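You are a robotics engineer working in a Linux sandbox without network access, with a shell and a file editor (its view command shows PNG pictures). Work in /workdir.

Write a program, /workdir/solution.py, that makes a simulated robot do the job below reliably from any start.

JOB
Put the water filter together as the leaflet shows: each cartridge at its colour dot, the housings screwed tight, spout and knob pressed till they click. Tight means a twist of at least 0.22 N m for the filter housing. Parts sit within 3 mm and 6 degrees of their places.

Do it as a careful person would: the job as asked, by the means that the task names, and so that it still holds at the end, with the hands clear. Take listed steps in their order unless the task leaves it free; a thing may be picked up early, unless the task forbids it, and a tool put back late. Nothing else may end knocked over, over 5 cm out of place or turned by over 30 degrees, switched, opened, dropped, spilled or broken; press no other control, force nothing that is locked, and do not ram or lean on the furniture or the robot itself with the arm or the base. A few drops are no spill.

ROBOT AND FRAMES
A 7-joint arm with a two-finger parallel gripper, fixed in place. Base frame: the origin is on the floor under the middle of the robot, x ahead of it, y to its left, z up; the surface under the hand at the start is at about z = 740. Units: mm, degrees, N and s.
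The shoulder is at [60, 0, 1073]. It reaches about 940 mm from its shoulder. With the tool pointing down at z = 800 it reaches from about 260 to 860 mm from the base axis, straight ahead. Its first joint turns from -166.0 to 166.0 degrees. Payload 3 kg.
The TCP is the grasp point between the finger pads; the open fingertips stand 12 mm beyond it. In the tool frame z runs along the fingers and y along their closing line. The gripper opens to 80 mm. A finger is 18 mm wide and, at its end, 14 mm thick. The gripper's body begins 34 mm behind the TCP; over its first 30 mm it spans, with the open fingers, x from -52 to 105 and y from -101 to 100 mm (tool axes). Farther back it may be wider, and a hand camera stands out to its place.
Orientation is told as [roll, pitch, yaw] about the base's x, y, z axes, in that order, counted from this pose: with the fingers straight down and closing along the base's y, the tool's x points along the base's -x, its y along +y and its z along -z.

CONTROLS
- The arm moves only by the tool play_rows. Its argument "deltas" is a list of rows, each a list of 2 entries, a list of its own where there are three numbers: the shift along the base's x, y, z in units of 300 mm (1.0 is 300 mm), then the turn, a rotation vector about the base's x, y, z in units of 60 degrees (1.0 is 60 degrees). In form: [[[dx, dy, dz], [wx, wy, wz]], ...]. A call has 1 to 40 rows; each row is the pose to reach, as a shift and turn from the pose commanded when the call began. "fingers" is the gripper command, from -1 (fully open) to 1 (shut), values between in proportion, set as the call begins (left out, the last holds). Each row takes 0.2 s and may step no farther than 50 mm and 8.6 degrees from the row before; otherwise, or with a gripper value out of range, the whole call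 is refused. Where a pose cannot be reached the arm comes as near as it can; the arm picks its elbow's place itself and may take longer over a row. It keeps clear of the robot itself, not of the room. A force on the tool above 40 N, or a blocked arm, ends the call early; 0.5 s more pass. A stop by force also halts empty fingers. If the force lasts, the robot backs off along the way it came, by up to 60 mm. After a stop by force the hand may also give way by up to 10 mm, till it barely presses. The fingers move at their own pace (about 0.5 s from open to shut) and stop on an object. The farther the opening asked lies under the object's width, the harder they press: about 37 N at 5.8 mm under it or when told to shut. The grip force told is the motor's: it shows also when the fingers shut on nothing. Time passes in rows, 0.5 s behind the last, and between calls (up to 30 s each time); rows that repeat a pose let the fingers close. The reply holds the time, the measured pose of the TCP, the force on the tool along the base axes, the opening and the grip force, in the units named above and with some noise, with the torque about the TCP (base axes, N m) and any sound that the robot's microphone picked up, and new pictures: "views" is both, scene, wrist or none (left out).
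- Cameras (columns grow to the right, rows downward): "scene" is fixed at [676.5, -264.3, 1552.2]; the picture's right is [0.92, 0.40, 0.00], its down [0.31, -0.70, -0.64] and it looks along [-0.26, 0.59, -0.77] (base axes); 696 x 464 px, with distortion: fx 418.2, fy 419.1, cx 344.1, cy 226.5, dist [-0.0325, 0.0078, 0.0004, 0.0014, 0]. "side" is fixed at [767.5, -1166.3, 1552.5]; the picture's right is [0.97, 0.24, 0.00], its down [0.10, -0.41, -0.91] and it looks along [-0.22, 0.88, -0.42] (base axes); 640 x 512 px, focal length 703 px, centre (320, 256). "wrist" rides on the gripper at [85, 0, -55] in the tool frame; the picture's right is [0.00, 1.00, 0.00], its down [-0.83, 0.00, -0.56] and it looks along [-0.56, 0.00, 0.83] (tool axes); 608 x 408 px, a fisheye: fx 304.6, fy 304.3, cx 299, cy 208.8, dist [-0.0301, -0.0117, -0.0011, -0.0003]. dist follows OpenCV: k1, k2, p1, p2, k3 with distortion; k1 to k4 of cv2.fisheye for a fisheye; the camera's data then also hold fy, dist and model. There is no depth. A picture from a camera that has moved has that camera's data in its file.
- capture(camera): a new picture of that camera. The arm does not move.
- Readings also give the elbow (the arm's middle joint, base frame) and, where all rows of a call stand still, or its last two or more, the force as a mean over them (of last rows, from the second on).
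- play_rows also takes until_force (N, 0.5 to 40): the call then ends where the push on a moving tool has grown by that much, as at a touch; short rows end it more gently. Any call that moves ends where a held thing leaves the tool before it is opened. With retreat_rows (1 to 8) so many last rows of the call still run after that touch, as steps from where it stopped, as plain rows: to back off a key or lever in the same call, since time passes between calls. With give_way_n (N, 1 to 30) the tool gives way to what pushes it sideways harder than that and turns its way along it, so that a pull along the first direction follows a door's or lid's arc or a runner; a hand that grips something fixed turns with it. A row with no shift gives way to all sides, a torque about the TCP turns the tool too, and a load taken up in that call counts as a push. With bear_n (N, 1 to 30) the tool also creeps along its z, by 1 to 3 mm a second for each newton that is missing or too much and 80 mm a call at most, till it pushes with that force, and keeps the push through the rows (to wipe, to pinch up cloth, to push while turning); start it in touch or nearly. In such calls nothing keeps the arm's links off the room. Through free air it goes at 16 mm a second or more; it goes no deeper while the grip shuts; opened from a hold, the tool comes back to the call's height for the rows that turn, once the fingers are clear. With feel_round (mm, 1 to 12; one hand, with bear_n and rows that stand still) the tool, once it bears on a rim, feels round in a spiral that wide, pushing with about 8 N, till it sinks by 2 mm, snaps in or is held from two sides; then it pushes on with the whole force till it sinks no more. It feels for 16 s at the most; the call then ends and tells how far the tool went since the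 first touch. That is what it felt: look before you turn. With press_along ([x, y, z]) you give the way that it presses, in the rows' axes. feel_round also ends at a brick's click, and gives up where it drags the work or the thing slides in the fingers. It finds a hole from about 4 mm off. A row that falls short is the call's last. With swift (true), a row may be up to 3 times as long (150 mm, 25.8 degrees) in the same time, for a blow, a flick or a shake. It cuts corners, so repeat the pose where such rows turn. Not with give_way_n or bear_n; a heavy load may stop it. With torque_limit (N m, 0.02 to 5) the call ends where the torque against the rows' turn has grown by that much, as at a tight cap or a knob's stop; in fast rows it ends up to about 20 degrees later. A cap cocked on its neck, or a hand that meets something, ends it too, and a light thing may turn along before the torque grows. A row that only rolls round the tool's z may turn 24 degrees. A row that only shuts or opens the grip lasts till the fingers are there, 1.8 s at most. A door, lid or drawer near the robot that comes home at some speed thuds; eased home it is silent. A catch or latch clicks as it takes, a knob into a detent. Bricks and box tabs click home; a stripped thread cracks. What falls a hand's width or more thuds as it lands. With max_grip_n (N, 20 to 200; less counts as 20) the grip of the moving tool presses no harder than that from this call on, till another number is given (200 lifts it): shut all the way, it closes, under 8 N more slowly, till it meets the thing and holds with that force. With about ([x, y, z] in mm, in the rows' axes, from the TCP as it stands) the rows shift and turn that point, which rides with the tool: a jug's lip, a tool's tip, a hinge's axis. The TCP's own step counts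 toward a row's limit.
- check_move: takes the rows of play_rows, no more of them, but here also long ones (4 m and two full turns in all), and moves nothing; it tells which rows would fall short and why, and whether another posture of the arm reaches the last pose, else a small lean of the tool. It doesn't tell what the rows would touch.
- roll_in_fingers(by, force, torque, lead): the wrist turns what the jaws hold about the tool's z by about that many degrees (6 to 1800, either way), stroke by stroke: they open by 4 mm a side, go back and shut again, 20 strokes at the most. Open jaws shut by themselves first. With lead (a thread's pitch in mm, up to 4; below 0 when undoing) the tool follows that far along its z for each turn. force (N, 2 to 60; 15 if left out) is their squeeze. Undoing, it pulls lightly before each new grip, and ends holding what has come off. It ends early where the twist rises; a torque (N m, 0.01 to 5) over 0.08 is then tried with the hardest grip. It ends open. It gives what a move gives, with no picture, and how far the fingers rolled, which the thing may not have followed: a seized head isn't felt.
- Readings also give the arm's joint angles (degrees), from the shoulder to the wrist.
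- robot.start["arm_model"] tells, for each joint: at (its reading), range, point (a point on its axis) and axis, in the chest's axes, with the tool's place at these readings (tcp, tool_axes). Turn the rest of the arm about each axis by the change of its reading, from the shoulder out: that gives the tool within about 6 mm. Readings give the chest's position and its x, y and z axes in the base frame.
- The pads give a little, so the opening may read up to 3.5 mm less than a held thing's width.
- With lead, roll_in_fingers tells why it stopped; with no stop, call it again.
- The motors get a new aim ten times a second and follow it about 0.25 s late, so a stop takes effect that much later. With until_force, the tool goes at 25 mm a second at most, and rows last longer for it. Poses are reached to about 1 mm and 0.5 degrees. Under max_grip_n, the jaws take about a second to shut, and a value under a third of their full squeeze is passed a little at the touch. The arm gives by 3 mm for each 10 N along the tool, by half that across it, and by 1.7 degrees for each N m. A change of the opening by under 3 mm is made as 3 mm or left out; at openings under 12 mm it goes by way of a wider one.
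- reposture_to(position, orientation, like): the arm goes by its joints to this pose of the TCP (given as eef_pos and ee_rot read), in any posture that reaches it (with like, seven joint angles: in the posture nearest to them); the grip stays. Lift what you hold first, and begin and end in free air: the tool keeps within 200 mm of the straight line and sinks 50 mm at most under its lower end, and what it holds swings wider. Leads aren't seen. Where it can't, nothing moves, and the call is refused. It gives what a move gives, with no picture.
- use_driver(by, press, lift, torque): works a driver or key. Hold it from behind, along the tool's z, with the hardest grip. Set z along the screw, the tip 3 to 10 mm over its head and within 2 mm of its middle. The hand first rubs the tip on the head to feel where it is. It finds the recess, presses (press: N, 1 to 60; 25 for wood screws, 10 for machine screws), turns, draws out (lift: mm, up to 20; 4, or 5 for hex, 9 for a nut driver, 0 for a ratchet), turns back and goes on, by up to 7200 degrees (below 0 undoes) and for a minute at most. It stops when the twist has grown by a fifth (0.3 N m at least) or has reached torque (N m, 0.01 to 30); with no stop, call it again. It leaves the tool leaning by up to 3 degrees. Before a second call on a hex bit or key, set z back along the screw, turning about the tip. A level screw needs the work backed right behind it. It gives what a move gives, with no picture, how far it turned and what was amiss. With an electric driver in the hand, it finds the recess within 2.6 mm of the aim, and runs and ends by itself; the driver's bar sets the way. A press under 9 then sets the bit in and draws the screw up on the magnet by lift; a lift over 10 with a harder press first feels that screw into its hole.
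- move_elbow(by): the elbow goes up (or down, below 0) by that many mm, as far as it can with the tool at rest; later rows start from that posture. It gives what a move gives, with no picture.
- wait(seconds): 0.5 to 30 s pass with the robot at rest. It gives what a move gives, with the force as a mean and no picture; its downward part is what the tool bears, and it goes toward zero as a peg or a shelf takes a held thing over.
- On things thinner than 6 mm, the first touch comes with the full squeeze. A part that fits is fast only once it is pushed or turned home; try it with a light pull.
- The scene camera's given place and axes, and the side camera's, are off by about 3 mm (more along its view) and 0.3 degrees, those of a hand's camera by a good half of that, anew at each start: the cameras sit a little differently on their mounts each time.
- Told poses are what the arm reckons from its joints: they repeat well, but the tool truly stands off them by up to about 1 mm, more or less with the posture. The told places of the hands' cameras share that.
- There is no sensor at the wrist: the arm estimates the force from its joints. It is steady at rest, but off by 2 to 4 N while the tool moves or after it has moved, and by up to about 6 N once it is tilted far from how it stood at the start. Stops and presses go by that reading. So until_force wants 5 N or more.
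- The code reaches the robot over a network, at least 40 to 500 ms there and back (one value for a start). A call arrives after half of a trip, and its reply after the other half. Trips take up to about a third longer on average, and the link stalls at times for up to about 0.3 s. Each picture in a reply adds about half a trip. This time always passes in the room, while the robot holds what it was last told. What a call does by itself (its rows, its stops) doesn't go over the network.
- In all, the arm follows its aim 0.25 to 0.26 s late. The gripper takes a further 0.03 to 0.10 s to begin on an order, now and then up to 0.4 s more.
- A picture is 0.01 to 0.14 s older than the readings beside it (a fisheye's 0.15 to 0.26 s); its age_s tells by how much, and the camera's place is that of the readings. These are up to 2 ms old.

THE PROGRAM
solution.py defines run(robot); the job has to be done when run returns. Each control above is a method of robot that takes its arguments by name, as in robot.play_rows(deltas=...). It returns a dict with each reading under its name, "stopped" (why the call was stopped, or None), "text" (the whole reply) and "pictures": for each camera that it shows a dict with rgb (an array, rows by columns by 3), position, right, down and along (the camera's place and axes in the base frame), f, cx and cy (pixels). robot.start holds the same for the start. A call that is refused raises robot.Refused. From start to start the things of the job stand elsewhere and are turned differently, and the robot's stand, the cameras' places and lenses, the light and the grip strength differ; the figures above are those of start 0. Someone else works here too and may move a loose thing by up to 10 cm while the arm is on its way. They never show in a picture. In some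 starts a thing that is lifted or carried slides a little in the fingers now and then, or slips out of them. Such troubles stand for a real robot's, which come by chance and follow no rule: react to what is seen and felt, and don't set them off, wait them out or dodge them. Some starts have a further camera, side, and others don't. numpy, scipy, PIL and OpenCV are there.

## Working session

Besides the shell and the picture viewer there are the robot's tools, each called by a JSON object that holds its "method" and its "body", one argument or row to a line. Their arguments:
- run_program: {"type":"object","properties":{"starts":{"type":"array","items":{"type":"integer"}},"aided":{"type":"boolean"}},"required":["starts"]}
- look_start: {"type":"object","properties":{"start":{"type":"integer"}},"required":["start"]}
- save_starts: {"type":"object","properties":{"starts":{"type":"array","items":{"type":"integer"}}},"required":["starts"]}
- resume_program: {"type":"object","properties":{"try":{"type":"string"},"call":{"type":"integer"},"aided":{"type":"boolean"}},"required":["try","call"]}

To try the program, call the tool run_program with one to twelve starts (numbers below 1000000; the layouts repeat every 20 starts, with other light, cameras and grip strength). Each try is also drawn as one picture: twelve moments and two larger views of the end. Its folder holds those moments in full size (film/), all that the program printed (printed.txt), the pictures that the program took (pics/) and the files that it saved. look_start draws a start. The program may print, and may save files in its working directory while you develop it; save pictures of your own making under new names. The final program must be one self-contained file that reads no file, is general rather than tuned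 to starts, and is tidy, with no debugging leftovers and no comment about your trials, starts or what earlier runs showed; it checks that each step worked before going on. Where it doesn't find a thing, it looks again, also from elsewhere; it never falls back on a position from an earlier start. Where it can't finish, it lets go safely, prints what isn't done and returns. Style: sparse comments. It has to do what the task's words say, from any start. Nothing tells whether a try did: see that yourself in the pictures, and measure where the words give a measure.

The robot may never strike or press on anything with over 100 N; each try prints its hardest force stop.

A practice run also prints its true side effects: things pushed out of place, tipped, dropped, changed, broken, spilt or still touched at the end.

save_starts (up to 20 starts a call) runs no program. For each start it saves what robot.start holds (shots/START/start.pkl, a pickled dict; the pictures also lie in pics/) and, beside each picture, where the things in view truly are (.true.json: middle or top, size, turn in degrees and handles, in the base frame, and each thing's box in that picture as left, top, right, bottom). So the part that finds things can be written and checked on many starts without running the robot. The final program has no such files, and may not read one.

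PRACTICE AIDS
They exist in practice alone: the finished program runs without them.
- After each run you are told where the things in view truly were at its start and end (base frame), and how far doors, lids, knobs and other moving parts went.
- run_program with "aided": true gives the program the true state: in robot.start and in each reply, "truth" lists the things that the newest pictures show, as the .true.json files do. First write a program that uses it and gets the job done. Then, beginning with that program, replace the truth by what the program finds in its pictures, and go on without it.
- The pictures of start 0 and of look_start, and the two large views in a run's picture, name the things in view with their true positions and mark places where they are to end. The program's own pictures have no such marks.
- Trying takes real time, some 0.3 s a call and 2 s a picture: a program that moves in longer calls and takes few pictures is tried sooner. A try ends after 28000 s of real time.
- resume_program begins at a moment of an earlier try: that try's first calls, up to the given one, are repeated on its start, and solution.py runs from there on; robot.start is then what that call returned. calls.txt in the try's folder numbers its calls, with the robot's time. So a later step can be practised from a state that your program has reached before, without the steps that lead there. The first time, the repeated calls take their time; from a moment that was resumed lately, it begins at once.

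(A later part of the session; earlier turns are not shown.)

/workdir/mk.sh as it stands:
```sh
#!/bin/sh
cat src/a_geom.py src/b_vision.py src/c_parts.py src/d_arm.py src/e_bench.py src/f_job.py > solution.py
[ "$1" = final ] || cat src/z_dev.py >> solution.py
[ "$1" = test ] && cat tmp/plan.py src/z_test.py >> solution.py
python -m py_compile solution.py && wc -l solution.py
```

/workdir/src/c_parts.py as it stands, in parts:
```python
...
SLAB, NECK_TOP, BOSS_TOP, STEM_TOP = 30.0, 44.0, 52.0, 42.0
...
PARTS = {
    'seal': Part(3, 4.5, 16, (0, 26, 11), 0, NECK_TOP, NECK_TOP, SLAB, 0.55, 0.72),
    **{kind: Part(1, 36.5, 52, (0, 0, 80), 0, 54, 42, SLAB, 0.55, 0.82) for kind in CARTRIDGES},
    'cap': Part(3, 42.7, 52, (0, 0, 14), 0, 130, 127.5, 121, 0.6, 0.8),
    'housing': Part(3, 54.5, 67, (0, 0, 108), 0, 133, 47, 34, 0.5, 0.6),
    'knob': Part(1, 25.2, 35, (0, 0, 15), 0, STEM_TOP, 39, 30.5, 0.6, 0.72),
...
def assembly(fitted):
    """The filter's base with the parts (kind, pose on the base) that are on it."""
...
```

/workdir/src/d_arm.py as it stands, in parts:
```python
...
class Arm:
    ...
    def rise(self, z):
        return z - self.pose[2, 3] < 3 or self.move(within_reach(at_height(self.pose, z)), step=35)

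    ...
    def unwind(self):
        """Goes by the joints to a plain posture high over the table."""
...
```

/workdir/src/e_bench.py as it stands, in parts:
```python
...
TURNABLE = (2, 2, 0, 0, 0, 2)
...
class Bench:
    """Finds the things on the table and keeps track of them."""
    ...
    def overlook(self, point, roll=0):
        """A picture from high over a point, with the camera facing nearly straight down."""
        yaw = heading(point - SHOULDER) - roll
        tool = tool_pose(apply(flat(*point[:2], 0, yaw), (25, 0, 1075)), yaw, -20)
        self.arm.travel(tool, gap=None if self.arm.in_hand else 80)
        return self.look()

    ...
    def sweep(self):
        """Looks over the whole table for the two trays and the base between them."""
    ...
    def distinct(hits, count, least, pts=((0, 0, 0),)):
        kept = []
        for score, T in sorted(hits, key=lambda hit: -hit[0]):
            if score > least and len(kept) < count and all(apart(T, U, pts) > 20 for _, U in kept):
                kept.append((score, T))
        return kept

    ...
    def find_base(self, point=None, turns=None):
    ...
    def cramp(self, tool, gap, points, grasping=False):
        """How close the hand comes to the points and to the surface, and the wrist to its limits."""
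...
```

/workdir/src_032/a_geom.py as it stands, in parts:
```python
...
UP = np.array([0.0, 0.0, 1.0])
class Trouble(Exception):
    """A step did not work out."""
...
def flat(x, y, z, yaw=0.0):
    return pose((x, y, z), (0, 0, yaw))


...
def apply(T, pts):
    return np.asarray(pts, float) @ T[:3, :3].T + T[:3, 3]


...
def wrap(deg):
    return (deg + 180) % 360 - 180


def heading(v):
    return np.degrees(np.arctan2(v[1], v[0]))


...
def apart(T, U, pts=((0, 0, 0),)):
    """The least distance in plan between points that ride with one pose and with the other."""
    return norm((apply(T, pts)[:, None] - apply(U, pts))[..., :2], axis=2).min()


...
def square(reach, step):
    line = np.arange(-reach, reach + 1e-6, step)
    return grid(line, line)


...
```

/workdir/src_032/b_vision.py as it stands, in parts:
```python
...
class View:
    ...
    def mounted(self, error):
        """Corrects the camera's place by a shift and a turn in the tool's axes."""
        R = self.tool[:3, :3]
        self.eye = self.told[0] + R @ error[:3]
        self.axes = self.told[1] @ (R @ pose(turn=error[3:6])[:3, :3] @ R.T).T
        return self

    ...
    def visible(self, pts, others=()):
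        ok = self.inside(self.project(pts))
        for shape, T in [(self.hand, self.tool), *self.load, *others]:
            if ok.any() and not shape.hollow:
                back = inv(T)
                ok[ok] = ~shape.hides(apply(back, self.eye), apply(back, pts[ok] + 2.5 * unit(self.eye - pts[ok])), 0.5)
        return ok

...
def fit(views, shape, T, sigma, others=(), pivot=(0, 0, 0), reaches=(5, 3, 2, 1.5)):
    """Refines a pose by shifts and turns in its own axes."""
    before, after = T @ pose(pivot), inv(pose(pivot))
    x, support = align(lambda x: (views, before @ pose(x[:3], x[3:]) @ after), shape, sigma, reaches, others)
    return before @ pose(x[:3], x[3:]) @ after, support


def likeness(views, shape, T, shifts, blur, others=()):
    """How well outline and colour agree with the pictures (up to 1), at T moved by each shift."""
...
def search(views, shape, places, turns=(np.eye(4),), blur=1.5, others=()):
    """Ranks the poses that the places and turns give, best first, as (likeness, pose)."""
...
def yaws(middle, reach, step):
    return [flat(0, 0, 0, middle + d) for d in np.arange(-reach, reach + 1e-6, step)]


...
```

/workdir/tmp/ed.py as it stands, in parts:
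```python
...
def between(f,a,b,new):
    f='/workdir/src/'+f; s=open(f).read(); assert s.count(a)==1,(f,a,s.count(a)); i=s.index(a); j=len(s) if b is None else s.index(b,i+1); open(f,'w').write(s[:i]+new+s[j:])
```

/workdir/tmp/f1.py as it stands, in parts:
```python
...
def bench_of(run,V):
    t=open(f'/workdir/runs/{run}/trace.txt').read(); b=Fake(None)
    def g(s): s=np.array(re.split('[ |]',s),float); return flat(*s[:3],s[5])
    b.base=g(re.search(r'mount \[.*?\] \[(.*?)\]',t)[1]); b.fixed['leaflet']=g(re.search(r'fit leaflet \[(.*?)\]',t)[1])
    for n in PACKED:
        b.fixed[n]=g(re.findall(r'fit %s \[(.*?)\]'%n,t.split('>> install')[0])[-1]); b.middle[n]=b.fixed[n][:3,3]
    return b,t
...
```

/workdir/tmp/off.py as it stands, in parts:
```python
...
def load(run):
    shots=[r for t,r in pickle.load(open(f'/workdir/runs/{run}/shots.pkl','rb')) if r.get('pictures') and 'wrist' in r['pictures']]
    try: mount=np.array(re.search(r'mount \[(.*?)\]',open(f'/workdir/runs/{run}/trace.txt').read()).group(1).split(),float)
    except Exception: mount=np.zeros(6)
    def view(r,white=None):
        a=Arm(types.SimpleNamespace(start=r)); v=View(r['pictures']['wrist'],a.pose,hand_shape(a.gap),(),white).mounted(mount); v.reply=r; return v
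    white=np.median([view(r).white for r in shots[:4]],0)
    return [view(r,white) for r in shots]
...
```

```bash
cd /workdir; cat tmp/fb.py tmp/f1.py tmp/off.py tmp/ed.py src/z_dev.py; ls runs | tail -20
```

```text
from f1 import *
def state_at(t,pos):
    done=[]
    for m in re.finditer(r'>> install (.*?) \((.*?)\) cpu',t[:pos]): done.append((m[1],eval(m[2])))
    return done[:-1]
def best2(views,shape,places,turns,blur,others=(),n=3):
    out=[]
    for _,T in Bench.distinct(search(views,shape,places,turns,blur,others),n,-1):
        T=search(views,shape,T[:3,3]+square(6,1),yaws(heading(T[:,0]),4,1),1.5,others)[0][1]
        T,sup=fit(views,shape,T,TURNABLE,others)
        out.append((likeness(views,shape,T,np.zeros((1,3)),1.5,others)[0],sup,T))
    return sorted(out,key=lambda h:-h[0]-h[1])
for run in sys.argv[1:]:
    V=load(run); b,t=bench_of(run,V); n=0
    for m in re.finditer(r'>> find_base cpu.*?(?=>>|!!)',t,re.S):
        done=state_at(t,m.start())
        if '034' in run and len(done)>3 and 'start1' in run: continue
        model=assembly([(k,flat(*xy,PARTS[k].home)) for k,xy in done])
        n+=1
        if n>5 and '034' in run: break
        for k in re.findall(r'LOOK (\d+)',m[0]):
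            v=V[int(k)]; tr=truths(v,'base')
            if not tr: continue
            t0=time.time(); H=best2([v],model,b.base[:3,3]+square(156,6),yaws(heading(b.base[:,0])+1.3,45,3),2.5)
            print(run[4:],k,len(done),' | '.join('lik %.2f sup %.2f err %.1f %.1f'%(l,s,apart(T,tr[0]),wrap(heading(T[:,0])-heading(tr[0][:,0]))) for l,s,T in H[:2]),'%.1fs'%(time.time()-t0),flush=True)
from off import *
import glob,time,collections
class Fake(Bench):
    def overlook(s,point,roll=0): return s.queue.pop(0)
def bench_of(run,V):
    t=open(f'/workdir/runs/{run}/trace.txt').read(); b=Fake(None)
    def g(s): s=np.array(re.split('[ |]',s),float); return flat(*s[:3],s[5])
    b.base=g(re.search(r'mount \[.*?\] \[(.*?)\]',t)[1]); b.fixed['leaflet']=g(re.search(r'fit leaflet \[(.*?)\]',t)[1])
    for n in PACKED:
        b.fixed[n]=g(re.findall(r'fit %s \[(.*?)\]'%n,t.split('>> install')[0])[-1]); b.middle[n]=b.fixed[n][:3,3]
    return b,t
if __name__=='__main__':
  D=collections.defaultdict(list); F=collections.defaultdict(list)
  for f in sorted(glob.glob('/workdir/runs/026*')+glob.glob('/workdir/runs/027*'))[::int(sys.argv[1])]:
    run=f.split('/')[-1]; V=load(run); b,t=bench_of(run,V); t0=time.time()
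    for blk in t.split('>> install')[0].split('>> scan ')[1:]:
        name=blk.split(' cpu')[0]; views=[V[int(k)] for k in re.findall(r'LOOK (\d+)',blk)[:2]]
        for upright in (True,False):
          for kind in PACKED[name]:
            tr={tuple(T[:3,3].round(-1)):T for v in views for T in truths(v,kind)}.values()
            hits=b.find(kind,views,b.middle[name],upright); keep=[]
            for r,T in b.distinct(hits,10,0):
                e=min((T[:3,3]-U[:3,3] for U in tr),key=norm)
                if norm(e)<12 and upright:
                    D[kind].append([r,*abs(e),tilt(T)]); keep.append(T)
                    if tilt(T)>1 or norm(e)>3.5: print(run,kind,'%.2f'%r,e.round(1),tilt(T).round(1))
                else: F[kind,upright].append(r); print(run,kind,upright,'false %.2f'%r,P(T)) if r>PARTS[kind].sure-.03 else 0
            if upright:
                b.loose[kind]=keep
                if len(keep)!=PARTS[kind].count: print(run,kind,'found',len(keep))
    print(run,'%.0fs'%(time.time()-t0),flush=True)
  for k,v in D.items(): v=np.array(v); print(k,len(v),'min %.2f med %.2f'%(v[:,0].min(),np.median(v[:,0])),'max',v[:,1:].max(0).round(1),'false',np.round(sorted(F[k,True])[-3:],2),np.round(sorted(F[k,False])[-3:],2))
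import sys,pickle,re,cv2,numpy as np,types
src=''.join(open(f'/workdir/src/{n}.py').read() for n in ('a_geom','b_vision','c_parts','d_arm','e_bench','f_job'))
exec(compile(src,'sol','exec'),globals())
def load(run):
    shots=[r for t,r in pickle.load(open(f'/workdir/runs/{run}/shots.pkl','rb')) if r.get('pictures') and 'wrist' in r['pictures']]
    try: mount=np.array(re.search(r'mount \[(.*?)\]',open(f'/workdir/runs/{run}/trace.txt').read()).group(1).split(),float)
    except Exception: mount=np.zeros(6)
    def view(r,white=None):
        a=Arm(types.SimpleNamespace(start=r)); v=View(r['pictures']['wrist'],a.pose,hand_shape(a.gap),(),white).mounted(mount); v.reply=r; return v
    white=np.median([view(r).white for r in shots[:4]],0)
    return [view(r,white) for r in shots]
def draw(view,things,sc=2,box=None):
    im=cv2.resize(view.reply['pictures']['wrist']['rgb'][...,::-1],None,fx=sc,fy=sc,interpolation=cv2.INTER_CUBIC)
    for shape,T in things:
        for cue,_,local,px,t,n in view.trace(shape,T,3,()):
            for p in px: cv2.circle(im,tuple(np.round((p+.5)*sc-.5).astype(int)),1,(0,0,255),-1)
    return im if box is None else im[box[1]*sc:box[3]*sc,box[0]*sc:box[2]*sc]
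def P(T): return '[%.1f %.1f %.1f|%.1f %.1f %.0f]' % (*T[:3, 3], *(T[:2, 2] * 57.3), heading(T[:, 0]))
KIND = {'housing seal': 'seal', 'cartridge cap': 'cap', 'filter housing': 'housing', 'valve knob': 'knob', 'spout trim ring': 'trim ring', 'swivel spout': 'spout', 'water filter base': 'base'}
def truths(view,kind):
    out=[]
    for t in view.reply.get('truth') or []:
        if KIND.get(t['name'],t['name'])==kind:
            U=flat(*t['centre'],t['yaw'])
            out.append(U @ pose((0, -8, -27)) if kind == 'base' else U @ pose((0, 23.5, -82)) @ flat(0,0,0,-90) if kind == 'spout' else raised(U, -SHAPES[kind].height / 2))
    return out
def sheet(ims,cols):
    h=max(i.shape[0] for i in ims);w=max(i.shape[1] for i in ims)
    ims=[cv2.copyMakeBorder(i,0,h-i.shape[0],0,w-i.shape[1],0) for i in ims]
    while len(ims)%cols: ims.append(ims[0]*0)
    cv2.imwrite('/workdir/tmp/a.jpg',np.vstack([np.hstack(ims[k:k+cols]) for k in range(0,len(ims),cols)]),[1,92])
def crop(view,things,p,half,sc):
    c=view.project(np.array(p,float)).round().astype(int); x=np.clip(c[0],half,608-half);y=np.clip(c[1],half,408-half)
    return draw(view,things,sc,(x-half,y-half,x+half,y+half))
def sub(f,a,b):
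    f='/workdir/src/'+f; s=open(f).read(); assert s.count(a)==1,(f,a,s.count(a)); open(f,'w').write(s.replace(a,b))
def between(f,a,b,new):
    f='/workdir/src/'+f; s=open(f).read(); assert s.count(a)==1,(f,a,s.count(a)); i=s.index(a); j=len(s) if b is None else s.index(b,i+1); open(f,'w').write(s[:i]+new+s[j:])


# ================================================================ development tracing
import pickle as _pickle, time as _time, traceback as _tb
_log = open('trace.txt', 'w', buffering=1)
_shots = []
_KIND = {'housing seal': 'seal', 'cartridge cap': 'cap', 'filter housing': 'housing', 'valve knob': 'knob', 'spout trim ring': 'trim ring', 'swivel spout': 'spout', 'water filter base': 'base'}
_state = {'calls': 0, 'job': None, 'truth': {}}
def _say(*a): print(*a, file=_log)
def _p(T): return 'None' if T is None else '[%.1f %.1f %.1f|%.1f %.1f %.0f]' % (*T[:3, 3], *(T[:2, 2] * 57.3), heading(T[:, 0]))
def _name(shape): return next((k for k, s in SHAPES.items() if s is shape), 'base')
def _true(kind, T):
    c = []
    for t in _state['truth']:
        if _KIND.get(t['name'], t['name']) == kind:
            U = flat(*t['centre'], t['yaw'])
            U = U @ pose((0, -8, -27)) if kind == 'base' else U @ pose((0, 23.5, -82)) if kind == 'spout' else raised(U, -SHAPES[kind].height / 2)
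            d = T[:3, 3] - U[:3, 3] if kind in ('base', 'spout') else (T @ SHAPES[kind].middle)[:3, 3] - t['centre']
            c.append((norm(d), d.round(1).tolist(), t['tilt']))
    return 'err %s tilt %s' % min(c)[1:] if c else ''
def _wrap(owner, name, after):
    f = owner[name] if isinstance(owner, dict) else getattr(owner, name)
    def g(*a, **k):
        r = f(*a, **k)
        after(r, *a, **k)
        return r
    owner.__setitem__(name, g) if isinstance(owner, dict) else setattr(owner, name, g)
def _before(owner, name):
    f = getattr(owner, name)
    def g(s, *a, **k):
        _say('>>', name, *[x for x in a if isinstance(x, (str, tuple))], 'cpu', round(_time.process_time()))
        try: return f(s, *a, **k)
        except Trouble as t:
            _say('!! trouble in', name, t); raise
    setattr(owner, name, g)
def _rows(ok, s, steps, gap=None, **o):
    r = s.reply; _state['calls'] += 1
    if r.get('truth'): _state['truth'] = r['truth']
    if 'views' in o:
        _shots.append((str(_state['calls']), r)); _say(_state['calls'], 'LOOK', len(_shots) - 1, r['eef_pos'], r['ee_rot']); return
    o = {k[:5]: v for k, v in o.items() if k not in ('press_along', 'max_grip_n')}
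    _say(_state['calls'], r['time'], len(steps), o or '', '' if gap is None else f'g{gap}', r['eef_pos'], r['ee_rot'], 'F', r['ft_force'], 'M', r['moment'][2], 'gap', r['finger_gap'], r['grasp_force'], 'j7', r['joint angles'][6],
         *(['HEARD', r['heard']] if r.get('heard') else []), *(['STOP', r['stopped'].replace('stopped in ','').replace('the force on the tool changed by as much as was asked','touch').split(';')[0][:70]] if r['stopped'] else []), *[l for l in r['text'].split('\n') if 'out of reach' in l])
_rows0 = Arm.rows
def _rows1(s, steps, gap=None, **o):
    try: return _rows0(s, steps, gap, **o)
    finally: _rows(None, s, steps, gap, **o)
Arm.rows = _rows1
_wrap(globals(), 'fit', lambda r, v, sh, T, *a, **k: _say('   fit', _name(sh), _p(r[0]), 'moved', _p(inv(T) @ r[0]), 'sup %.2f' % r[1], _true(_name(sh), r[0])))
_wrap(globals(), 'search', lambda r, v, sh, *a, **k: _say('   search', _name(sh), '%.2f' % r[0][0], _p(r[0][1])))
_wrap(Bench, 'calibrate', lambda r, s: _say('   mount', s.mount.round(2), _p(s.base), _true('base', s.base), s.order))
_wrap(Bench, 'find', lambda r, s, kind, *a: _say('   FOUND', kind, a[-1], ['%.2f %s %s' % (x, _p(T), _true(kind, T)) for x, T in sorted(r, key=lambda h: -h[0])[:4]]))
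_wrap(Job, 'inspect', lambda r, s, kind, xy: _say('   SEAT', kind, _p(None if r is None else inv(s.bench.base @ flat(*xy, PARTS[kind].home, -90)) @ r)))
_wrap(Arm, 'unwind', lambda r, s: (_state.update(calls=_state['calls'] + 1), _say('## UNWOUND', s.reply['eef_pos'], s.reply['joint angles'], s.reply['stopped'])))
_wrap(Job, '__init__', lambda r, s, robot: _state.update(job=s))
for _n in ('scan', 'find_base', 'calibrate'): _before(Bench, _n)
for _n in [n for n in vars(Job) if n[0] != '_' and n not in ('grips', 'steps', 'is_home', 'cartridge_top')]: _before(Job, _n)
_run = run
def run(robot):
    try: _run(robot)
    except Exception:
        _say(_tb.format_exc()); raise
    finally:
        _pickle.dump(_shots, open('shots.pkl', 'wb'))
        print('cpu', round(_time.process_time()), 'looks', len(_shots))
027_start16
027_start18
027_start19
027_start6
027_start7
027_start8
027_start9
028_start16
028_start6
029_start14
029_start16
030_start1
030_start6
031_start1
032_start101
032_start107
033_start1
033_start7
034_start1
034_start7
```

```bash
cd /workdir/tmp; cat > fb2.py <<'EOF'
from f1 import *
def state_at(t,pos):
    done=[]
    for m in re.finditer(r'>> install (.*?) \((.*?)\) cpu',t[:pos]): done.append((m[1],eval(m[2])))
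    return done[:-1]
def close(views,shape,T):
    T=search(views,shape,T[:3,3]+square(6,1),yaws(heading(T[:,0]),4,1),1.5)[0][1]
    T,sup=fit(views,shape,T,TURNABLE)
    return likeness(views,shape,T,np.zeros((1,3)),1.5)[0],sup,T
def err(T,U): return 'err %.1f %.1f'%(apart(T,U),wrap(heading(T[:,0])-heading(U[:,0])))
for run in sys.argv[1:]:
    V=load(run); b,t=bench_of(run,V); n=0
    for m in re.finditer(r'>> find_base cpu.*?(?=>>|!!)',t,re.S):
        done=state_at(t,m.start())
        if '034' in run and len(done)>3 and 'start1' in run: continue
        model=assembly([(k,flat(*xy,PARTS[k].home)) for k,xy in done])
        n+=1
        if n>5 and '034' in run: break
        for k in re.findall(r'LOOK (\d+)',m[0]):
            v=V[int(k)]; tr=[b.base]
            first = m.start()<t.index('>> calibrate')
            if first: v.mounted(np.zeros(6))
            t0=time.time(); l,s,T=close([v],model,b.base); t1=time.time()
            H=sorted([close([v],model,U) for _,U in Bench.distinct(search([v],model,b.base[:3,3]+(1.3,2.1,0)+square(156,4),yaws(heading(b.base[:,0])+1,44,2),2.5),4,-1)],key=lambda h:-h[0]-h[1])
            print(run[4:],k,len(done),'F' if first else ' ','near %.2f %.2f %s ||'%(l,s,err(T,b.base)),' | '.join('%.2f %.2f %s'%(l,s,err(T,b.base)) for l,s,T in H[:2]),'%.1fs %.1fs'%(t1-t0,time.time()-t1),flush=True)
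EOF
ls ../runs | grep -E '^0(2[7-9]|3)' | tr '\n' ' '; (python fb2.py 034_start1 034_start7 033_start1 033_start7 032_start101 031_start1 > o1.txt 2>&1 & python fb2.py 030_start1 030_start6 029_start14 029_start16 028_start16 028_start6 027_start16 027_start18 027_start6 > o2.txt 2>&1; wait); cat o1.txt o2.txt
```

```text
027_start10 027_start12 027_start13 027_start14 027_start15 027_start16 027_start18 027_start19 027_start6 027_start7 027_start8 027_start9 028_start16 028_start6 029_start14 029_start16 030_start1 030_start6 031_start1 032_start101 032_start107 033_start1 033_start7 034_start1 034_start7 start1 3 0 F near 0.88 0.94 err 2.3 -0.2 || 0.88 0.94 err 2.3 -0.2 | 0.46 0.53 err 89.9 -1.1 0.1s 3.3s
start1 31 3   near 0.62 0.94 err 0.7 -0.5 || 0.40 0.54 err 2.7 1.9 | 0.47 0.24 err 85.2 18.6 0.2s 4.9s
start1 32 3   near 0.65 0.92 err 0.2 -0.5 || 0.66 0.92 err 0.3 -0.5 | 0.38 0.42 err 171.3 -41.0 0.2s 4.8s
start1 33 3   near 0.65 0.96 err 1.2 -0.6 || 0.65 0.96 err 1.2 -0.6 | 0.47 0.21 err 81.1 14.2 0.2s 4.7s
start1 47 3   near 0.63 0.85 err 0.7 -0.5 || 0.63 0.85 err 0.8 -0.5 | 0.43 0.18 err 115.8 -32.0 0.1s 4.8s
start1 48 3   near 0.39 0.42 err 2.7 1.7 || 0.48 0.21 err 94.6 -22.4 | 0.44 0.24 err 92.7 -46.9 0.2s 4.8s
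start1 49 3   near 0.38 0.57 err 1.1 -0.5 || 0.40 0.17 err 154.4 46.3 | 0.37 0.14 err 181.2 -7.8 0.2s 4.7s
start1 50 3   near 0.61 0.93 err 0.8 -0.6 || 0.61 0.93 err 0.8 -0.6 | 0.41 0.26 err 86.8 15.5 0.2s 4.9s
start1 51 3   near 0.62 0.93 err 0.4 -0.5 || 0.68 0.68 err 1.0 0.3 | 0.45 0.51 err 170.6 -42.3 0.2s 4.9s
start1 52 3   near 0.65 0.94 err 1.2 -0.6 || 0.65 0.94 err 1.2 -0.6 | 0.41 0.29 err 97.6 2.5 0.2s 4.8s
start1 64 3   near 0.59 0.80 err 1.1 -0.5 || 0.48 0.39 err 5.5 1.7 | 0.42 0.21 err 82.7 38.5 0.2s 5.1s
start1 65 3   near 0.46 0.56 err 0.7 -0.5 || 0.51 0.25 err 163.9 -24.1 | 0.50 0.20 err 98.8 -22.5 0.2s 4.9s
start1 66 3   near 0.35 0.57 err 1.1 -0.4 || 0.38 0.15 err 154.7 40.3 | 0.33 0.15 err 175.6 -5.2 0.2s 4.6s
start7 3 0 F near 0.93 0.85 err 1.8 -0.1 || 0.93 0.85 err 1.8 -0.1 | 0.61 0.30 err 72.4 3.3 0.1s 3.1s
start7 31 3   near 0.62 0.86 err 0.7 -0.2 || 0.62 0.85 err 0.7 -0.2 | 0.41 0.33 err 181.7 6.3 0.1s 5.1s
start7 32 3   near 0.68 0.86 err 0.9 -0.1 || 0.68 0.86 err 0.9 -0.1 | 0.47 0.45 err 180.6 2.6 0.1s 4.8s
start7 48 3   near 0.60 0.79 err 0.9 -0.1 || 0.60 0.79 err 0.9 -0.1 | 0.44 0.46 err 90.8 -4.6 0.1s 4.9s
start7 49 3   near 0.24 0.36 err 1.7 -0.7 || 0.50 0.25 err 168.7 18.3 | 0.39 0.18 err 78.7 -40.7 0.2s 4.8s
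start7 50 3   near 0.24 0.58 err 0.4 -0.3 || 0.48 0.30 err 175.6 30.9 | 0.33 0.22 err 79.1 -21.8 0.2s 4.8s
start7 51 3   near 0.62 0.86 err 0.9 -0.2 || 0.62 0.87 err 0.9 -0.2 | 0.44 0.22 err 79.2 11.1 0.1s 5.1s
start7 52 3   near 0.63 0.85 err 1.1 -0.1 || 0.63 0.85 err 1.1 -0.1 | 0.54 0.22 err 168.4 20.0 0.1s 4.8s
start7 77 3   near 0.64 0.81 err 0.9 -0.1 || 0.64 0.81 err 0.9 -0.1 | 0.48 0.45 err 90.7 -4.7 0.1s 4.8s
start1 3 0 F near 0.93 0.97 err 2.4 -0.2 || 0.92 0.97 err 2.4 -0.2 | 0.59 0.44 err 90.0 -2.8 0.1s 3.0s
start1 18 0   near 0.77 0.92 err 0.5 0.1 || 0.77 0.92 err 0.5 0.1 | 0.50 0.40 err 83.1 -48.0 0.1s 3.0s
start1 30 2   near 0.64 0.91 err 0.8 -0.3 || 0.64 0.91 err 0.8 -0.3 | 0.50 0.26 err 82.6 13.6 0.1s 4.2s
start1 31 2   near 0.68 0.93 err 0.7 -0.3 || 0.68 0.93 err 0.7 -0.3 | 0.57 0.29 err 86.0 17.0 0.1s 4.1s
start1 36 3   near 0.62 0.94 err 1.1 -0.3 || 0.53 0.36 err 14.3 5.8 | 0.46 0.22 err 85.5 18.8 0.1s 4.8s
start1 37 3   near 0.62 0.93 err 0.5 -0.3 || 0.70 0.67 err 1.1 0.4 | 0.37 0.46 err 172.7 -37.5 0.1s 4.7s
start1 38 3   near 0.63 0.95 err 1.5 -0.3 || 0.63 0.95 err 1.5 -0.3 | 0.33 0.49 err 88.4 5.4 0.1s 4.5s
start1 45 3   near 0.66 0.97 err 1.0 -0.3 || 0.66 0.97 err 1.0 -0.3 | 0.38 0.33 err 87.5 16.5 0.1s 4.6s
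start1 46 3   near 0.71 0.94 err 0.6 -0.3 || 0.71 0.94 err 0.6 -0.3 | 0.48 0.26 err 82.9 13.0 0.1s 4.7s
start1 47 3   near 0.71 0.96 err 1.8 -0.4 || 0.71 0.96 err 1.8 -0.4 | 0.45 0.28 err 82.0 38.1 0.1s 4.3s
start1 54 3   near 0.68 0.96 err 1.0 -0.4 || 0.68 0.96 err 1.0 -0.4 | 0.42 0.28 err 86.5 15.2 0.1s 4.5s
start1 55 3   near 0.75 0.96 err 0.4 -0.3 || 0.75 0.96 err 0.4 -0.3 | 0.47 0.27 err 85.9 17.2 0.1s 4.6s
start1 62 3   near 0.66 0.95 err 1.0 -0.3 || 0.67 0.95 err 1.0 -0.3 | 0.35 0.45 err 89.7 -4.2 0.1s 4.8s
start1 63 3   near 0.73 0.95 err 0.5 -0.3 || 0.73 0.95 err 0.5 -0.3 | 0.39 0.46 err 89.3 5.0 0.1s 4.6s
start1 70 3   near 0.68 0.99 err 1.1 -0.3 || 0.68 0.99 err 1.1 -0.3 | 0.41 0.31 err 87.5 15.9 0.1s 4.7s
start1 71 3   near 0.68 0.92 err 0.4 -0.4 || 0.68 0.92 err 0.4 -0.4 | 0.38 0.42 err 172.7 -37.4 0.1s 4.6s
start1 82 4   near 0.69 0.96 err 1.1 -0.4 || 0.69 0.96 err 1.1 -0.4 | 0.51 0.54 err 89.9 -4.5 0.1s 4.1s
start1 83 4   near 0.76 0.97 err 0.6 -0.4 || 0.76 0.97 err 0.6 -0.4 | 0.55 0.27 err 91.2 13.9 0.1s 4.1s
start1 96 4   near 0.67 0.95 err 1.1 -0.4 || 0.67 0.95 err 1.1 -0.4 | 0.50 0.40 err 6.1 2.2 0.1s 4.3s
start1 97 4   near 0.69 0.95 err 0.5 -0.4 || 0.50 0.36 err 88.1 -1.2 | 0.37 0.32 err 8.3 2.8 0.1s 4.0s
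start1 98 4   near 0.73 0.98 err 1.6 -0.4 || 0.47 0.57 err 88.9 -4.4 | 0.52 0.37 err 7.1 2.2 0.1s 4.0s
start1 118 5   near 0.77 0.99 err 1.1 -0.4 || 0.77 0.99 err 1.0 -0.4 | 0.49 0.54 err 89.5 -0.3 0.1s 3.4s
start1 119 5   near 0.78 0.95 err 0.8 -0.4 || 0.78 0.95 err 0.8 -0.4 | 0.50 0.24 err 109.5 21.5 0.1s 3.4s
start7 3 0 F near 0.94 0.79 err 1.6 -0.3 || 0.94 0.79 err 1.7 -0.3 | 0.60 0.27 err 72.1 2.9 0.1s 3.0s
start7 18 0   near 0.86 0.85 err 0.3 0.2 || 0.87 0.85 err 0.3 0.2 | 0.56 0.30 err 26.7 47.7 0.1s 3.1s
start7 30 2   near 0.67 0.87 err 1.2 -0.2 || 0.67 0.87 err 1.1 -0.2 | 0.54 0.30 err 15.4 8.6 0.1s 4.3s
start7 31 2   near 0.72 0.85 err 0.9 -0.3 || 0.72 0.85 err 0.9 -0.3 | 0.51 0.28 err 78.8 4.1 0.1s 3.9s
start7 38 3   near 0.60 0.86 err 0.6 -0.5 || 0.60 0.86 err 0.6 -0.5 | 0.48 0.21 err 166.0 21.4 0.1s 4.7s
start7 39 3   near 0.67 0.87 err 1.0 -0.5 || 0.67 0.87 err 1.0 -0.5 | 0.47 0.28 err 169.3 19.3 0.1s 4.6s
start7 48 3   near 0.94 1.00 err 0.3 -0.5 || 0.94 1.00 err 0.3 -0.5 | 0.51 0.44 err 91.7 -13.8 0.1s 4.5s
start7 56 3   near 0.93 1.00 err 0.3 -0.5 || 0.93 1.00 err 0.3 -0.5 | 0.59 0.47 err 179.6 -11.8 0.1s 4.3s
start7 63 3   near 0.92 1.00 err 0.1 -0.5 || 0.92 1.00 err 0.1 -0.5 | 0.56 0.70 err 89.9 -0.7 0.1s 4.2s
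start7 70 3   near 0.92 0.99 err 0.3 -0.5 || 0.92 0.99 err 0.3 -0.5 | 0.63 0.76 err 89.8 -0.7 0.1s 4.0s
start7 71 3   near 0.92 0.99 err 0.3 -0.5 || 0.92 0.99 err 0.3 -0.5 | 0.64 0.77 err 89.7 -0.8 0.1s 4.0s
start7 72 3   near 0.91 0.97 err 0.4 -0.5 || 0.91 0.97 err 0.5 -0.5 | 0.57 0.72 err 89.7 -0.9 0.2s 4.1s
start7 92 4   near 0.86 0.94 err 0.6 -0.7 || 0.65 0.72 err 89.4 4.1 | 0.66 0.55 err 91.6 -13.5 0.1s 2.7s
start7 93 4   near 0.84 0.95 err 0.3 -0.7 || 0.62 0.96 err 89.6 -1.4 | 0.65 0.50 err 92.6 -18.8 0.1s 2.7s
start7 94 4   near 0.86 0.95 err 0.4 -0.7 || 0.66 0.94 err 89.6 -0.9 | 0.60 0.49 err 93.2 -20.6 0.1s 2.8s
start7 95 4   near 0.82 0.95 err 0.6 -0.6 || 0.66 0.94 err 89.6 -1.0 | 0.67 0.58 err 91.4 -13.4 0.1s 2.8s
start7 96 4   near 0.84 0.94 err 0.3 -0.7 || 0.64 0.50 err 93.0 -19.7 | 0.55 0.45 err 178.8 -16.4 0.1s 2.8s
start7 97 4   near 0.87 0.95 err 0.4 -0.7 || 0.56 0.58 err 88.8 15.9 | 0.56 0.48 err 179.6 -12.1 0.1s 2.8s
start7 98 4   near 0.85 0.97 err 0.4 -0.7 || 0.57 0.50 err 92.4 -18.1 | 0.58 0.37 err 87.5 9.0 0.1s 2.8s
start7 99 4   near 0.83 0.94 err 0.4 -0.8 || 0.63 0.54 err 92.5 -18.6 | 0.54 0.38 err 91.3 45.5 0.1s 2.8s
start7 100 4   near 0.84 0.95 err 0.5 -0.7 || 0.62 0.60 err 94.0 -22.8 | 0.53 0.51 err 88.9 15.8 0.1s 2.8s
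start7 101 4   near 0.87 0.95 err 0.5 -0.7 || 0.55 0.49 err 92.6 -17.5 | 0.53 0.48 err 179.6 -12.2 0.1s 2.9s
start7 102 4   near 0.86 0.95 err 0.3 -0.8 || 0.66 0.53 err 92.4 -17.6 | 0.60 0.42 err 179.1 -15.4 0.1s 2.7s
start7 103 4   near 0.83 0.95 err 0.3 -0.7 || 0.51 0.52 err 92.0 -16.5 | 0.56 0.38 err 91.2 44.6 0.1s 2.8s
start7 104 4   near 0.85 0.96 err 0.1 -0.8 || 0.59 0.56 err 92.0 -16.2 | 0.56 0.45 err 179.0 -14.4 0.1s 2.9s
start7 105 4   near 0.82 0.93 err 0.4 -0.7 || 0.55 0.47 err 89.9 10.2 | 0.54 0.31 err 89.0 43.3 0.1s 2.8s
start7 106 4   near 0.87 0.95 err 0.1 -0.8 || 0.52 0.74 err 90.2 -0.0 | 0.64 0.42 err 91.7 44.2 0.1s 2.8s
start7 109 5   near 0.90 0.95 err 0.6 -0.6 || 0.71 0.58 err 179.5 -12.8 | 0.61 0.57 err 171.3 -40.1 0.1s 2.1s
start7 110 5   near 0.84 0.97 err 0.4 -0.7 || 0.66 0.60 err 179.3 -11.6 | 0.64 0.58 err 171.3 -39.4 0.1s 2.1s
start7 111 5   near 0.90 0.95 err 0.7 -0.7 || 0.76 0.60 err 179.6 -13.3 | 0.65 0.57 err 171.4 -40.1 0.1s 2.1s
start7 112 5   near 0.89 0.96 err 0.6 -0.7 || 0.71 0.66 err 179.5 -12.3 | 0.59 0.58 err 171.3 -40.0 0.1s 2.1s
start7 113 5   near 0.81 0.99 err 0.6 -0.7 || 0.74 0.60 err 179.5 -12.2 | 0.66 0.60 err 171.1 -40.5 0.1s 2.2s
start7 114 5   near 0.90 0.96 err 0.6 -0.6 || 0.74 0.51 err 179.2 -13.6 | 0.63 0.58 err 171.4 -39.4 0.1s 2.1s
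start7 115 5   near 0.86 0.96 err 0.7 -0.6 || 0.78 0.60 err 82.9 45.0 | 0.69 0.62 err 179.5 -11.7 0.1s 2.1s
start7 116 5   near 0.80 0.97 err 0.3 -0.7 || 0.66 0.56 err 179.5 -11.9 | 0.60 0.56 err 85.7 44.8 0.1s 2.0s
start7 117 5   near 0.82 0.96 err 0.3 -0.7 || 0.80 0.69 err 80.8 42.1 | 0.74 0.60 err 179.5 -12.1 0.1s 2.1s
start7 118 5   near 0.83 0.99 err 0.3 -0.7 || 0.82 0.70 err 80.9 43.1 | 0.75 0.52 err 179.2 -13.3 0.1s 2.1s
start7 119 5   near 0.68 0.96 err 0.5 -0.7 || 0.85 0.57 err 85.9 44.0 | 0.69 0.56 err 179.6 -12.4 0.1s 2.2s
start7 120 5   near 0.91 0.98 err 0.3 -0.8 || 0.77 0.76 err 80.4 42.1 | 0.69 0.60 err 179.4 -12.7 0.1s 2.3s
start7 121 5   near 0.87 0.97 err 0.5 -0.8 || 0.79 0.79 err 82.7 43.8 | 0.74 0.55 err 179.6 -12.3 0.1s 2.1s
start7 122 5   near 0.64 0.96 err 0.2 -0.7 || 0.88 0.86 err 83.2 42.2 | 0.71 0.54 err 179.0 -14.1 0.1s 2.0s
start7 123 5   near 0.93 0.98 err 0.3 -0.8 || 0.78 0.72 err 81.8 42.9 | 0.66 0.48 err 71.0 37.0 0.1s 2.1s
Traceback (most recent call last):
  File "/workdir/tmp/fb2.py", line 12, in <module>
    V=load(run); b,t=bench_of(run,V); n=0
  File "/workdir/tmp/off.py", line 5, in load
    shots=[r for t,r in pickle.load(open(f'/workdir/runs/{run}/shots.pkl','rb')) if r.get('pictures') and 'wrist' in r['pictures']]
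                                    ~~~~^^^^^^^^^^^^^^^^^^^^^^^^^^^^^^^^^^^^^^^
FileNotFoundError: [Errno 2] No such file or directory: '/workdir/runs/032_start101/shots.pkl'
start1 3 0 F near 0.91 0.93 err 2.3 -0.2 || 0.91 0.93 err 2.3 -0.2 | 0.61 0.45 err 90.1 -3.4 0.1s 3.2s
start1 16 0   near 0.90 0.94 err 0.6 -0.4 || 0.90 0.94 err 0.6 -0.4 | 0.62 0.43 err 89.4 -4.0 0.1s 3.1s
start1 23 0   near 0.94 0.96 err 0.5 -0.4 || 0.94 0.96 err 0.5 -0.4 | 0.57 0.56 err 89.6 -1.6 0.1s 3.1s
start1 30 0   near 0.88 0.93 err 0.4 -0.4 || 0.88 0.93 err 0.4 -0.4 | 0.60 0.41 err 89.9 -4.1 0.1s 3.0s
start1 37 0   near 0.94 0.97 err 0.5 -0.3 || 0.94 0.97 err 0.5 -0.3 | 0.66 0.44 err 89.6 -4.1 0.1s 3.1s
start1 44 0   near 0.87 0.94 err 1.5 -0.4 || 0.87 0.94 err 1.5 -0.4 | 0.58 0.44 err 88.7 -4.0 0.1s 3.0s
start1 53 1   near 0.93 0.93 err 0.4 -0.3 || 0.92 0.92 err 0.4 -0.3 | 0.56 0.66 err 89.6 -1.7 0.1s 2.5s
start1 63 1   near 0.90 0.86 err 0.3 -0.5 || 0.91 0.86 err 0.2 -0.4 | 0.76 0.55 err 90.0 -3.9 0.1s 2.4s
start1 73 1   near 0.95 0.97 err 0.7 -0.3 || 0.95 0.97 err 0.7 -0.3 | 0.79 0.53 err 89.4 -3.9 0.1s 2.5s
start1 83 1   near 0.90 0.94 err 0.4 -0.3 || 0.90 0.94 err 0.4 -0.3 | 0.75 0.54 err 89.8 -4.0 0.1s 2.5s
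start1 93 1   near 0.92 0.94 err 0.3 -0.4 || 0.92 0.95 err 0.3 -0.3 | 0.72 0.51 err 89.9 -4.1 0.1s 2.5s
start1 105 2   near 0.97 0.98 err 0.9 -0.0 || 0.97 0.98 err 0.9 -0.1 | 0.84 0.67 err 29.9 -31.5 0.1s 1.8s
start1 118 2   near 0.98 1.00 err 1.4 0.2 || 0.98 1.00 err 1.0 0.0 | 0.84 0.69 err 89.6 -7.0 0.1s 1.8s
start1 131 2   near 0.98 1.00 err 0.6 -0.3 || 0.98 1.00 err 0.7 -0.2 | 0.86 0.69 err 30.2 -31.7 0.1s 1.8s
start1 144 2   near 0.99 0.95 err 1.3 0.2 || 0.98 0.97 err 0.9 -0.0 | 0.85 0.68 err 29.0 -30.8 0.1s 1.8s
start1 157 2   near 0.98 1.00 err 0.9 -0.1 || 0.98 1.00 err 0.8 -0.1 | 0.82 0.70 err 28.9 -30.9 0.1s 1.8s
start6 3 0 F near 0.91 0.96 err 2.5 0.5 || 0.91 0.96 err 2.4 0.5 | 0.63 0.53 err 168.5 43.2 0.1s 3.2s
start6 18 0   near 0.90 0.90 err 0.3 0.2 || 0.90 0.91 err 0.3 0.2 | 0.48 0.43 err 89.6 -7.4 0.1s 3.2s
start6 22 0   near 0.92 0.97 err 0.4 0.2 || 0.92 0.97 err 0.4 0.2 | 0.48 0.42 err 89.3 -7.3 0.1s 3.3s
start6 26 0   near 0.89 0.87 err 0.6 0.2 || 0.89 0.87 err 0.6 0.2 | 0.59 0.33 err 88.2 -5.7 0.1s 3.1s
start6 30 0   near 0.93 0.97 err 0.3 0.2 || 0.93 0.97 err 0.3 0.2 | 0.53 0.42 err 89.1 -6.7 0.1s 3.1s
start6 34 0   near 0.92 0.92 err 0.5 0.3 || 0.92 0.92 err 0.5 0.3 | 0.55 0.44 err 89.3 -7.1 0.1s 3.1s
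start6 40 1   near 0.86 0.86 err 0.6 0.2 || 0.91 0.91 err 0.4 0.3 | 0.66 0.51 err 89.7 -3.4 0.1s 2.6s
start6 102 1   near 0.90 0.94 err 0.4 0.2 || 0.93 0.94 err 0.4 0.3 | 0.66 0.51 err 89.4 -3.6 0.1s 2.6s
start6 111 1   near 0.90 0.88 err 0.7 0.4 || 0.91 0.89 err 0.6 0.4 | 0.65 0.70 err 89.6 -1.0 0.1s 2.6s
start6 120 1   near 0.92 0.88 err 0.7 0.5 || 0.91 0.86 err 0.8 0.5 | 0.63 0.59 err 89.6 -0.9 0.1s 2.6s
start6 129 1   near 0.84 0.83 err 0.8 0.2 || 0.87 0.88 err 0.6 0.4 | 0.74 0.51 err 89.3 -3.5 0.1s 2.6s
start6 140 2   near 0.95 0.97 err 0.7 0.7 || 0.94 0.97 err 0.6 0.7 | 0.83 0.68 err 29.6 -30.5 0.1s 1.9s
start14 3 0 F near 0.89 0.94 err 0.8 0.1 || 0.89 0.94 err 0.9 0.1 | 0.54 0.47 err 179.6 -9.0 0.1s 3.1s
start16 3 0 F near 0.91 0.86 err 1.2 -0.3 || 0.91 0.86 err 1.2 -0.3 | 0.41 0.46 err 89.3 -2.2 0.1s 3.2s
start16 3 0 F near 0.85 0.79 err 1.2 -0.4 || 0.85 0.78 err 1.1 -0.4 | 0.41 0.43 err 89.2 -2.3 0.1s 3.1s
start16 86 12   near 0.84 0.64 err 1.7 -0.7 || 0.84 0.63 err 1.7 -0.7 | 0.45 0.38 err 91.7 -2.0 0.2s 4.7s
start16 87 12   near 0.83 0.73 err 1.0 -0.6 || 0.83 0.72 err 1.0 -0.6 | 0.45 0.37 err 176.4 -26.6 0.2s 4.7s
start16 92 12   near 0.83 0.65 err 1.4 -0.7 || 0.83 0.65 err 1.4 -0.7 | 0.39 0.36 err 91.9 0.7 0.2s 4.7s
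start16 93 12   near 0.83 0.66 err 0.5 -0.3 || 0.83 0.70 err 0.6 -0.3 | 0.49 0.40 err 176.6 -25.2 0.2s 4.7s
start16 98 12   near 0.83 0.62 err 1.5 -0.7 || 0.83 0.62 err 1.4 -0.7 | 0.44 0.37 err 91.7 -2.3 0.2s 4.9s
start16 99 12   near 0.82 0.70 err 1.2 -0.4 || 0.82 0.72 err 1.2 -0.4 | 0.43 0.31 err 89.5 -5.7 0.2s 4.8s
start16 108 12   near 0.82 0.61 err 1.6 -0.3 || 0.83 0.61 err 1.3 -0.6 | 0.47 0.34 err 88.4 0.9 0.2s 4.8s
start16 109 12   near 0.83 0.70 err 1.0 -0.4 || 0.83 0.69 err 1.1 -0.4 | 0.47 0.39 err 178.5 -18.8 0.2s 4.6s
start16 122 12   near 0.84 0.64 err 1.5 -0.7 || 0.84 0.64 err 1.4 -0.7 | 0.45 0.40 err 91.6 -0.2 0.2s 4.6s
start16 123 12   near 0.84 0.61 err 0.4 -0.6 || 0.84 0.66 err 0.9 -0.7 | 0.51 0.41 err 92.0 0.2 0.2s 4.5s
start16 126 12   near 0.84 0.61 err 1.6 -0.7 || 0.84 0.60 err 1.6 -0.7 | 0.48 0.36 err 88.6 0.7 0.2s 4.6s
start16 127 12   near 0.85 0.67 err 0.7 -0.4 || 0.85 0.66 err 0.7 -0.4 | 0.55 0.44 err 178.6 -15.2 0.2s 4.6s
start6 3 0 F near 0.81 0.89 err 2.3 0.4 || 0.81 0.89 err 2.3 0.4 | 0.61 0.51 err 168.9 43.0 0.1s 2.7s
start16 3 0 F near 0.89 0.79 err 1.3 0.7 || 0.89 0.79 err 1.3 0.7 | 0.42 0.43 err 89.4 -1.5 0.1s 2.8s
start16 101 14   near 0.85 0.65 err 1.6 0.4 || 0.85 0.65 err 1.6 0.4 | 0.43 0.33 err 91.4 0.7 0.2s 4.6s
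start16 102 14   near 0.84 0.71 err 1.0 0.5 || 0.84 0.71 err 1.0 0.5 | 0.41 0.51 err 176.4 -21.6 0.2s 4.6s
start16 144 14   near 0.84 0.68 err 1.7 0.4 || 0.84 0.68 err 1.7 0.4 | 0.38 0.36 err 92.0 0.9 0.2s 4.6s
start16 145 14   near 0.84 0.78 err 1.1 0.6 || 0.84 0.78 err 1.1 0.6 | 0.35 0.43 err 176.3 -21.5 0.2s 4.6s
start16 187 14   near 0.84 0.60 err 1.5 0.4 || 0.84 0.60 err 1.5 0.4 | 0.45 0.33 err 91.4 0.4 0.2s 4.7s
start16 188 14   near 0.84 0.75 err 1.7 0.6 || 0.84 0.76 err 1.7 0.6 | 0.41 0.37 err 92.0 1.4 0.2s 4.7s
start16 230 14   near 0.86 0.65 err 1.5 0.5 || 0.86 0.65 err 1.5 0.5 | 0.42 0.38 err 91.0 0.6 0.2s 4.8s
start16 231 14   near 0.87 0.76 err 1.3 0.5 || 0.87 0.76 err 1.3 0.5 | 0.47 0.33 err 89.2 -4.4 0.2s 4.7s
start16 273 14   near 0.85 0.68 err 1.6 0.4 || 0.85 0.68 err 1.6 0.4 | 0.41 0.38 err 91.7 1.0 0.2s 4.8s
start16 274 14   near 0.87 0.77 err 1.4 0.5 || 0.87 0.77 err 1.4 0.5 | 0.47 0.33 err 89.0 -4.4 0.2s 4.9s
start18 3 0 F near 0.89 0.89 err 4.1 0.2 || 0.89 0.89 err 4.1 0.2 | 0.56 0.36 err 92.5 -5.2 0.1s 2.9s
start18 16 0   near 0.86 0.84 err 0.4 0.1 || 0.86 0.84 err 0.3 0.2 | 0.58 0.39 err 87.0 34.5 0.1s 3.0s
start18 51 4   near 0.66 0.93 err 0.5 0.1 || 0.48 0.36 err 6.8 2.7 | 0.50 0.20 err 81.5 -15.1 0.1s 4.0s
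start18 52 4   near 0.62 0.92 err 0.6 0.1 || 0.62 0.92 err 0.6 0.1 | 0.36 0.26 err 168.7 -44.3 0.1s 4.0s
start18 53 4   near 0.70 0.92 err 0.5 0.1 || 0.70 0.92 err 0.5 0.1 | 0.47 0.21 err 73.8 -12.8 0.1s 3.8s
start6 3 0 F near 0.88 0.93 err 2.6 -0.6 || 0.89 0.93 err 2.6 -0.6 | 0.64 0.53 err 168.1 42.4 0.1s 2.9s
start6 21 1   near 0.74 0.88 err 1.1 -0.4 || 0.74 0.88 err 1.1 -0.4 | 0.51 0.32 err 102.9 44.9 0.1s 3.5s
start6 29 1   near 0.78 0.91 err 1.2 -0.4 || 0.78 0.91 err 1.3 -0.4 | 0.49 0.35 err 102.7 44.7 0.1s 3.5s
start6 86 3   near 0.61 0.89 err 1.7 -0.1 || 0.48 0.38 err 6.2 2.4 | 0.42 0.30 err 89.3 -0.8 0.1s 4.6s
start6 87 3   near 0.63 0.88 err 1.1 -0.1 || 0.40 0.40 err 91.5 -4.5 | 0.50 0.30 err 7.8 2.7 0.1s 4.6s
start6 88 3   near 0.66 0.91 err 1.3 -0.1 || 0.67 0.91 err 1.3 -0.1 | 0.49 0.31 err 89.5 -0.4 0.1s 4.6s
start6 130 3   near 0.59 0.90 err 1.7 -0.2 || 0.55 0.30 err 13.5 5.6 | 0.36 0.28 err 84.0 17.2 0.1s 4.7s
start6 131 3   near 0.63 0.87 err 1.5 -0.1 || 0.63 0.87 err 1.5 -0.1 | 0.38 0.40 err 168.7 -41.8 0.1s 4.7s
start6 133 3   near 0.60 0.91 err 2.0 -0.1 || 0.51 0.32 err 13.6 5.8 | 0.37 0.29 err 89.2 -0.6 0.1s 4.7s
start6 134 3   near 0.62 0.87 err 1.6 -0.1 || 0.52 0.36 err 7.1 2.5 | 0.37 0.41 err 169.2 -40.8 0.1s 4.9s
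start6 136 3   near 0.59 0.89 err 1.7 -0.2 || 0.49 0.38 err 5.3 2.0 | 0.37 0.30 err 89.1 -0.3 0.2s 5.0s
start6 137 3   near 0.61 0.89 err 1.6 -0.1 || 0.62 0.89 err 1.6 -0.1 | 0.37 0.40 err 169.1 -41.1 0.2s 5.0s
start6 138 3   near 0.62 0.90 err 1.1 -0.1 || 0.62 0.90 err 1.1 -0.1 | 0.49 0.31 err 89.7 -0.1 0.2s 4.9s
start6 140 3   near 0.59 0.89 err 1.8 -0.1 || 0.59 0.89 err 1.8 -0.1 | 0.41 0.31 err 90.0 -1.2 0.2s 5.0s
start6 141 3   near 0.62 0.87 err 1.4 -0.1 || 0.44 0.45 err 2.6 2.1 | 0.38 0.40 err 169.8 -39.8 0.1s 4.9s
```

```bash
cd /workdir/tmp; cat > p1.py <<'EOF'
from ed import *
between('e_bench.py','    def find_base(self','    def cramp(','''    def find_base(self, point=None, turns=None):
        """Looks for the base, first about where it was."""
        def rated(T):
            T = search(views, self.model, T[:3, 3] + square(6, 1), yaws(heading(T[:, 0]), 4, 1))[0][1]
            T, support = fit(views, self.model, T, TURNABLE)
            framed = views[-1].visible(apply(T, self.model.verts[:8] + 2 * SLAB * UP)).mean() > 0.7
            return framed * (likeness(views, self.model, T, np.zeros((1, 3)), 1.5)[0] + support) / 2, T

        if point is None:
            point, turns = self.base[:3, 3], yaws(heading(self.base[:, 0]), 44, 2)
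        views = []
        for roll in (0, -70, 70):
            views.append(self.overlook(point, roll))
            rating, T = (0, None) if self.base is None else rated(self.base)
            if rating < 0.65:
                hits = self.distinct(search(views, self.model, point + square(156, 4), turns, 2.5), 6, 0)
                rating, T = max([(rating, T), *(rated(U) for _, U in hits)], key=lambda hit: hit[0])
            if rating > 0.72 - 0.04 * len(views):
                self.base = T
                return views
        raise Trouble('the base was not found')

''')
EOF
python p1.py; cat > fb3.py <<'EOF'
from f1 import *
for run in sys.argv[1:]:
    V=load(run); b,t=bench_of(run,V); true=b.base
    b.base=None; b.queue=[v.mounted(np.zeros(6)) for v in V[:8]]; t0=time.time()
    try:
        vs=b.sweep(); print(run,len(vs),'err %.1f %.1f'%(apart(b.base,true),wrap(heading(b.base[:,0])-heading(true[:,0]))),'%.0fs'%(time.time()-t0),flush=True)
    except Exception as e: print(run,repr(e))
EOF
cd ../runs; L=$(for d in 026* 027*; do [ -f $d/shots.pkl ] && echo $d; done); cd ../tmp; A=$(echo "$L" | awk 'NR%2'); B=$(echo "$L" | awk 'NR%2==0'); (python fb3.py $A > o1.txt 2>&1 & python fb3.py $B > o2.txt 2>&1; wait); cat o1.txt o2.txt
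```

```text
026_start0 4 err 1.8 -0.2 5s
026_start2 4 err 0.4 0.1 5s
026_start4 4 err 2.9 0.4 5s
027_start10 4 err 1.6 -0.0 5s
027_start13 4 err 1.6 0.2 5s
027_start15 4 err 2.3 0.2 5s
027_start18 4 err 4.1 0.2 5s
027_start6 4 err 2.6 -0.6 5s
027_start8 4 err 1.0 -0.1 5s
026_start1 4 err 2.3 -0.2 5s
026_start3 4 err 3.2 0.0 5s
026_start5 4 err 2.2 -0.2 6s
027_start12 4 err 2.0 -0.3 5s
027_start14 4 err 0.9 0.1 5s
027_start16 4 err 1.3 0.7 5s
027_start19 4 err 3.3 0.2 5s
027_start7 4 err 1.7 -0.3 5s
027_start9 4 err 2.5 0.6 5s
```

```bash
cd /workdir; cat > tmp/plan.py <<'EOF'

STEPS = ('cartridge', 'cap', 'housing', 'knob', 'ring', 'spout')
def _unw(s):
    s.arm.rise(1050); s.arm.unwind()
PLAN = {('cartridge', 0): _unw, ('cap', 1): (0.0, 200, (0, 3, 0)),
        ('housing', 2): (0.0, 60, (0, -22, 0)), ('knob', 0): (0.0, 180, (0, 2, 0)), ('ring', 0): (0.0, 180, (0, 2, 0))}
EOF
./mk.sh test
```

```text
1450 solution.py
```

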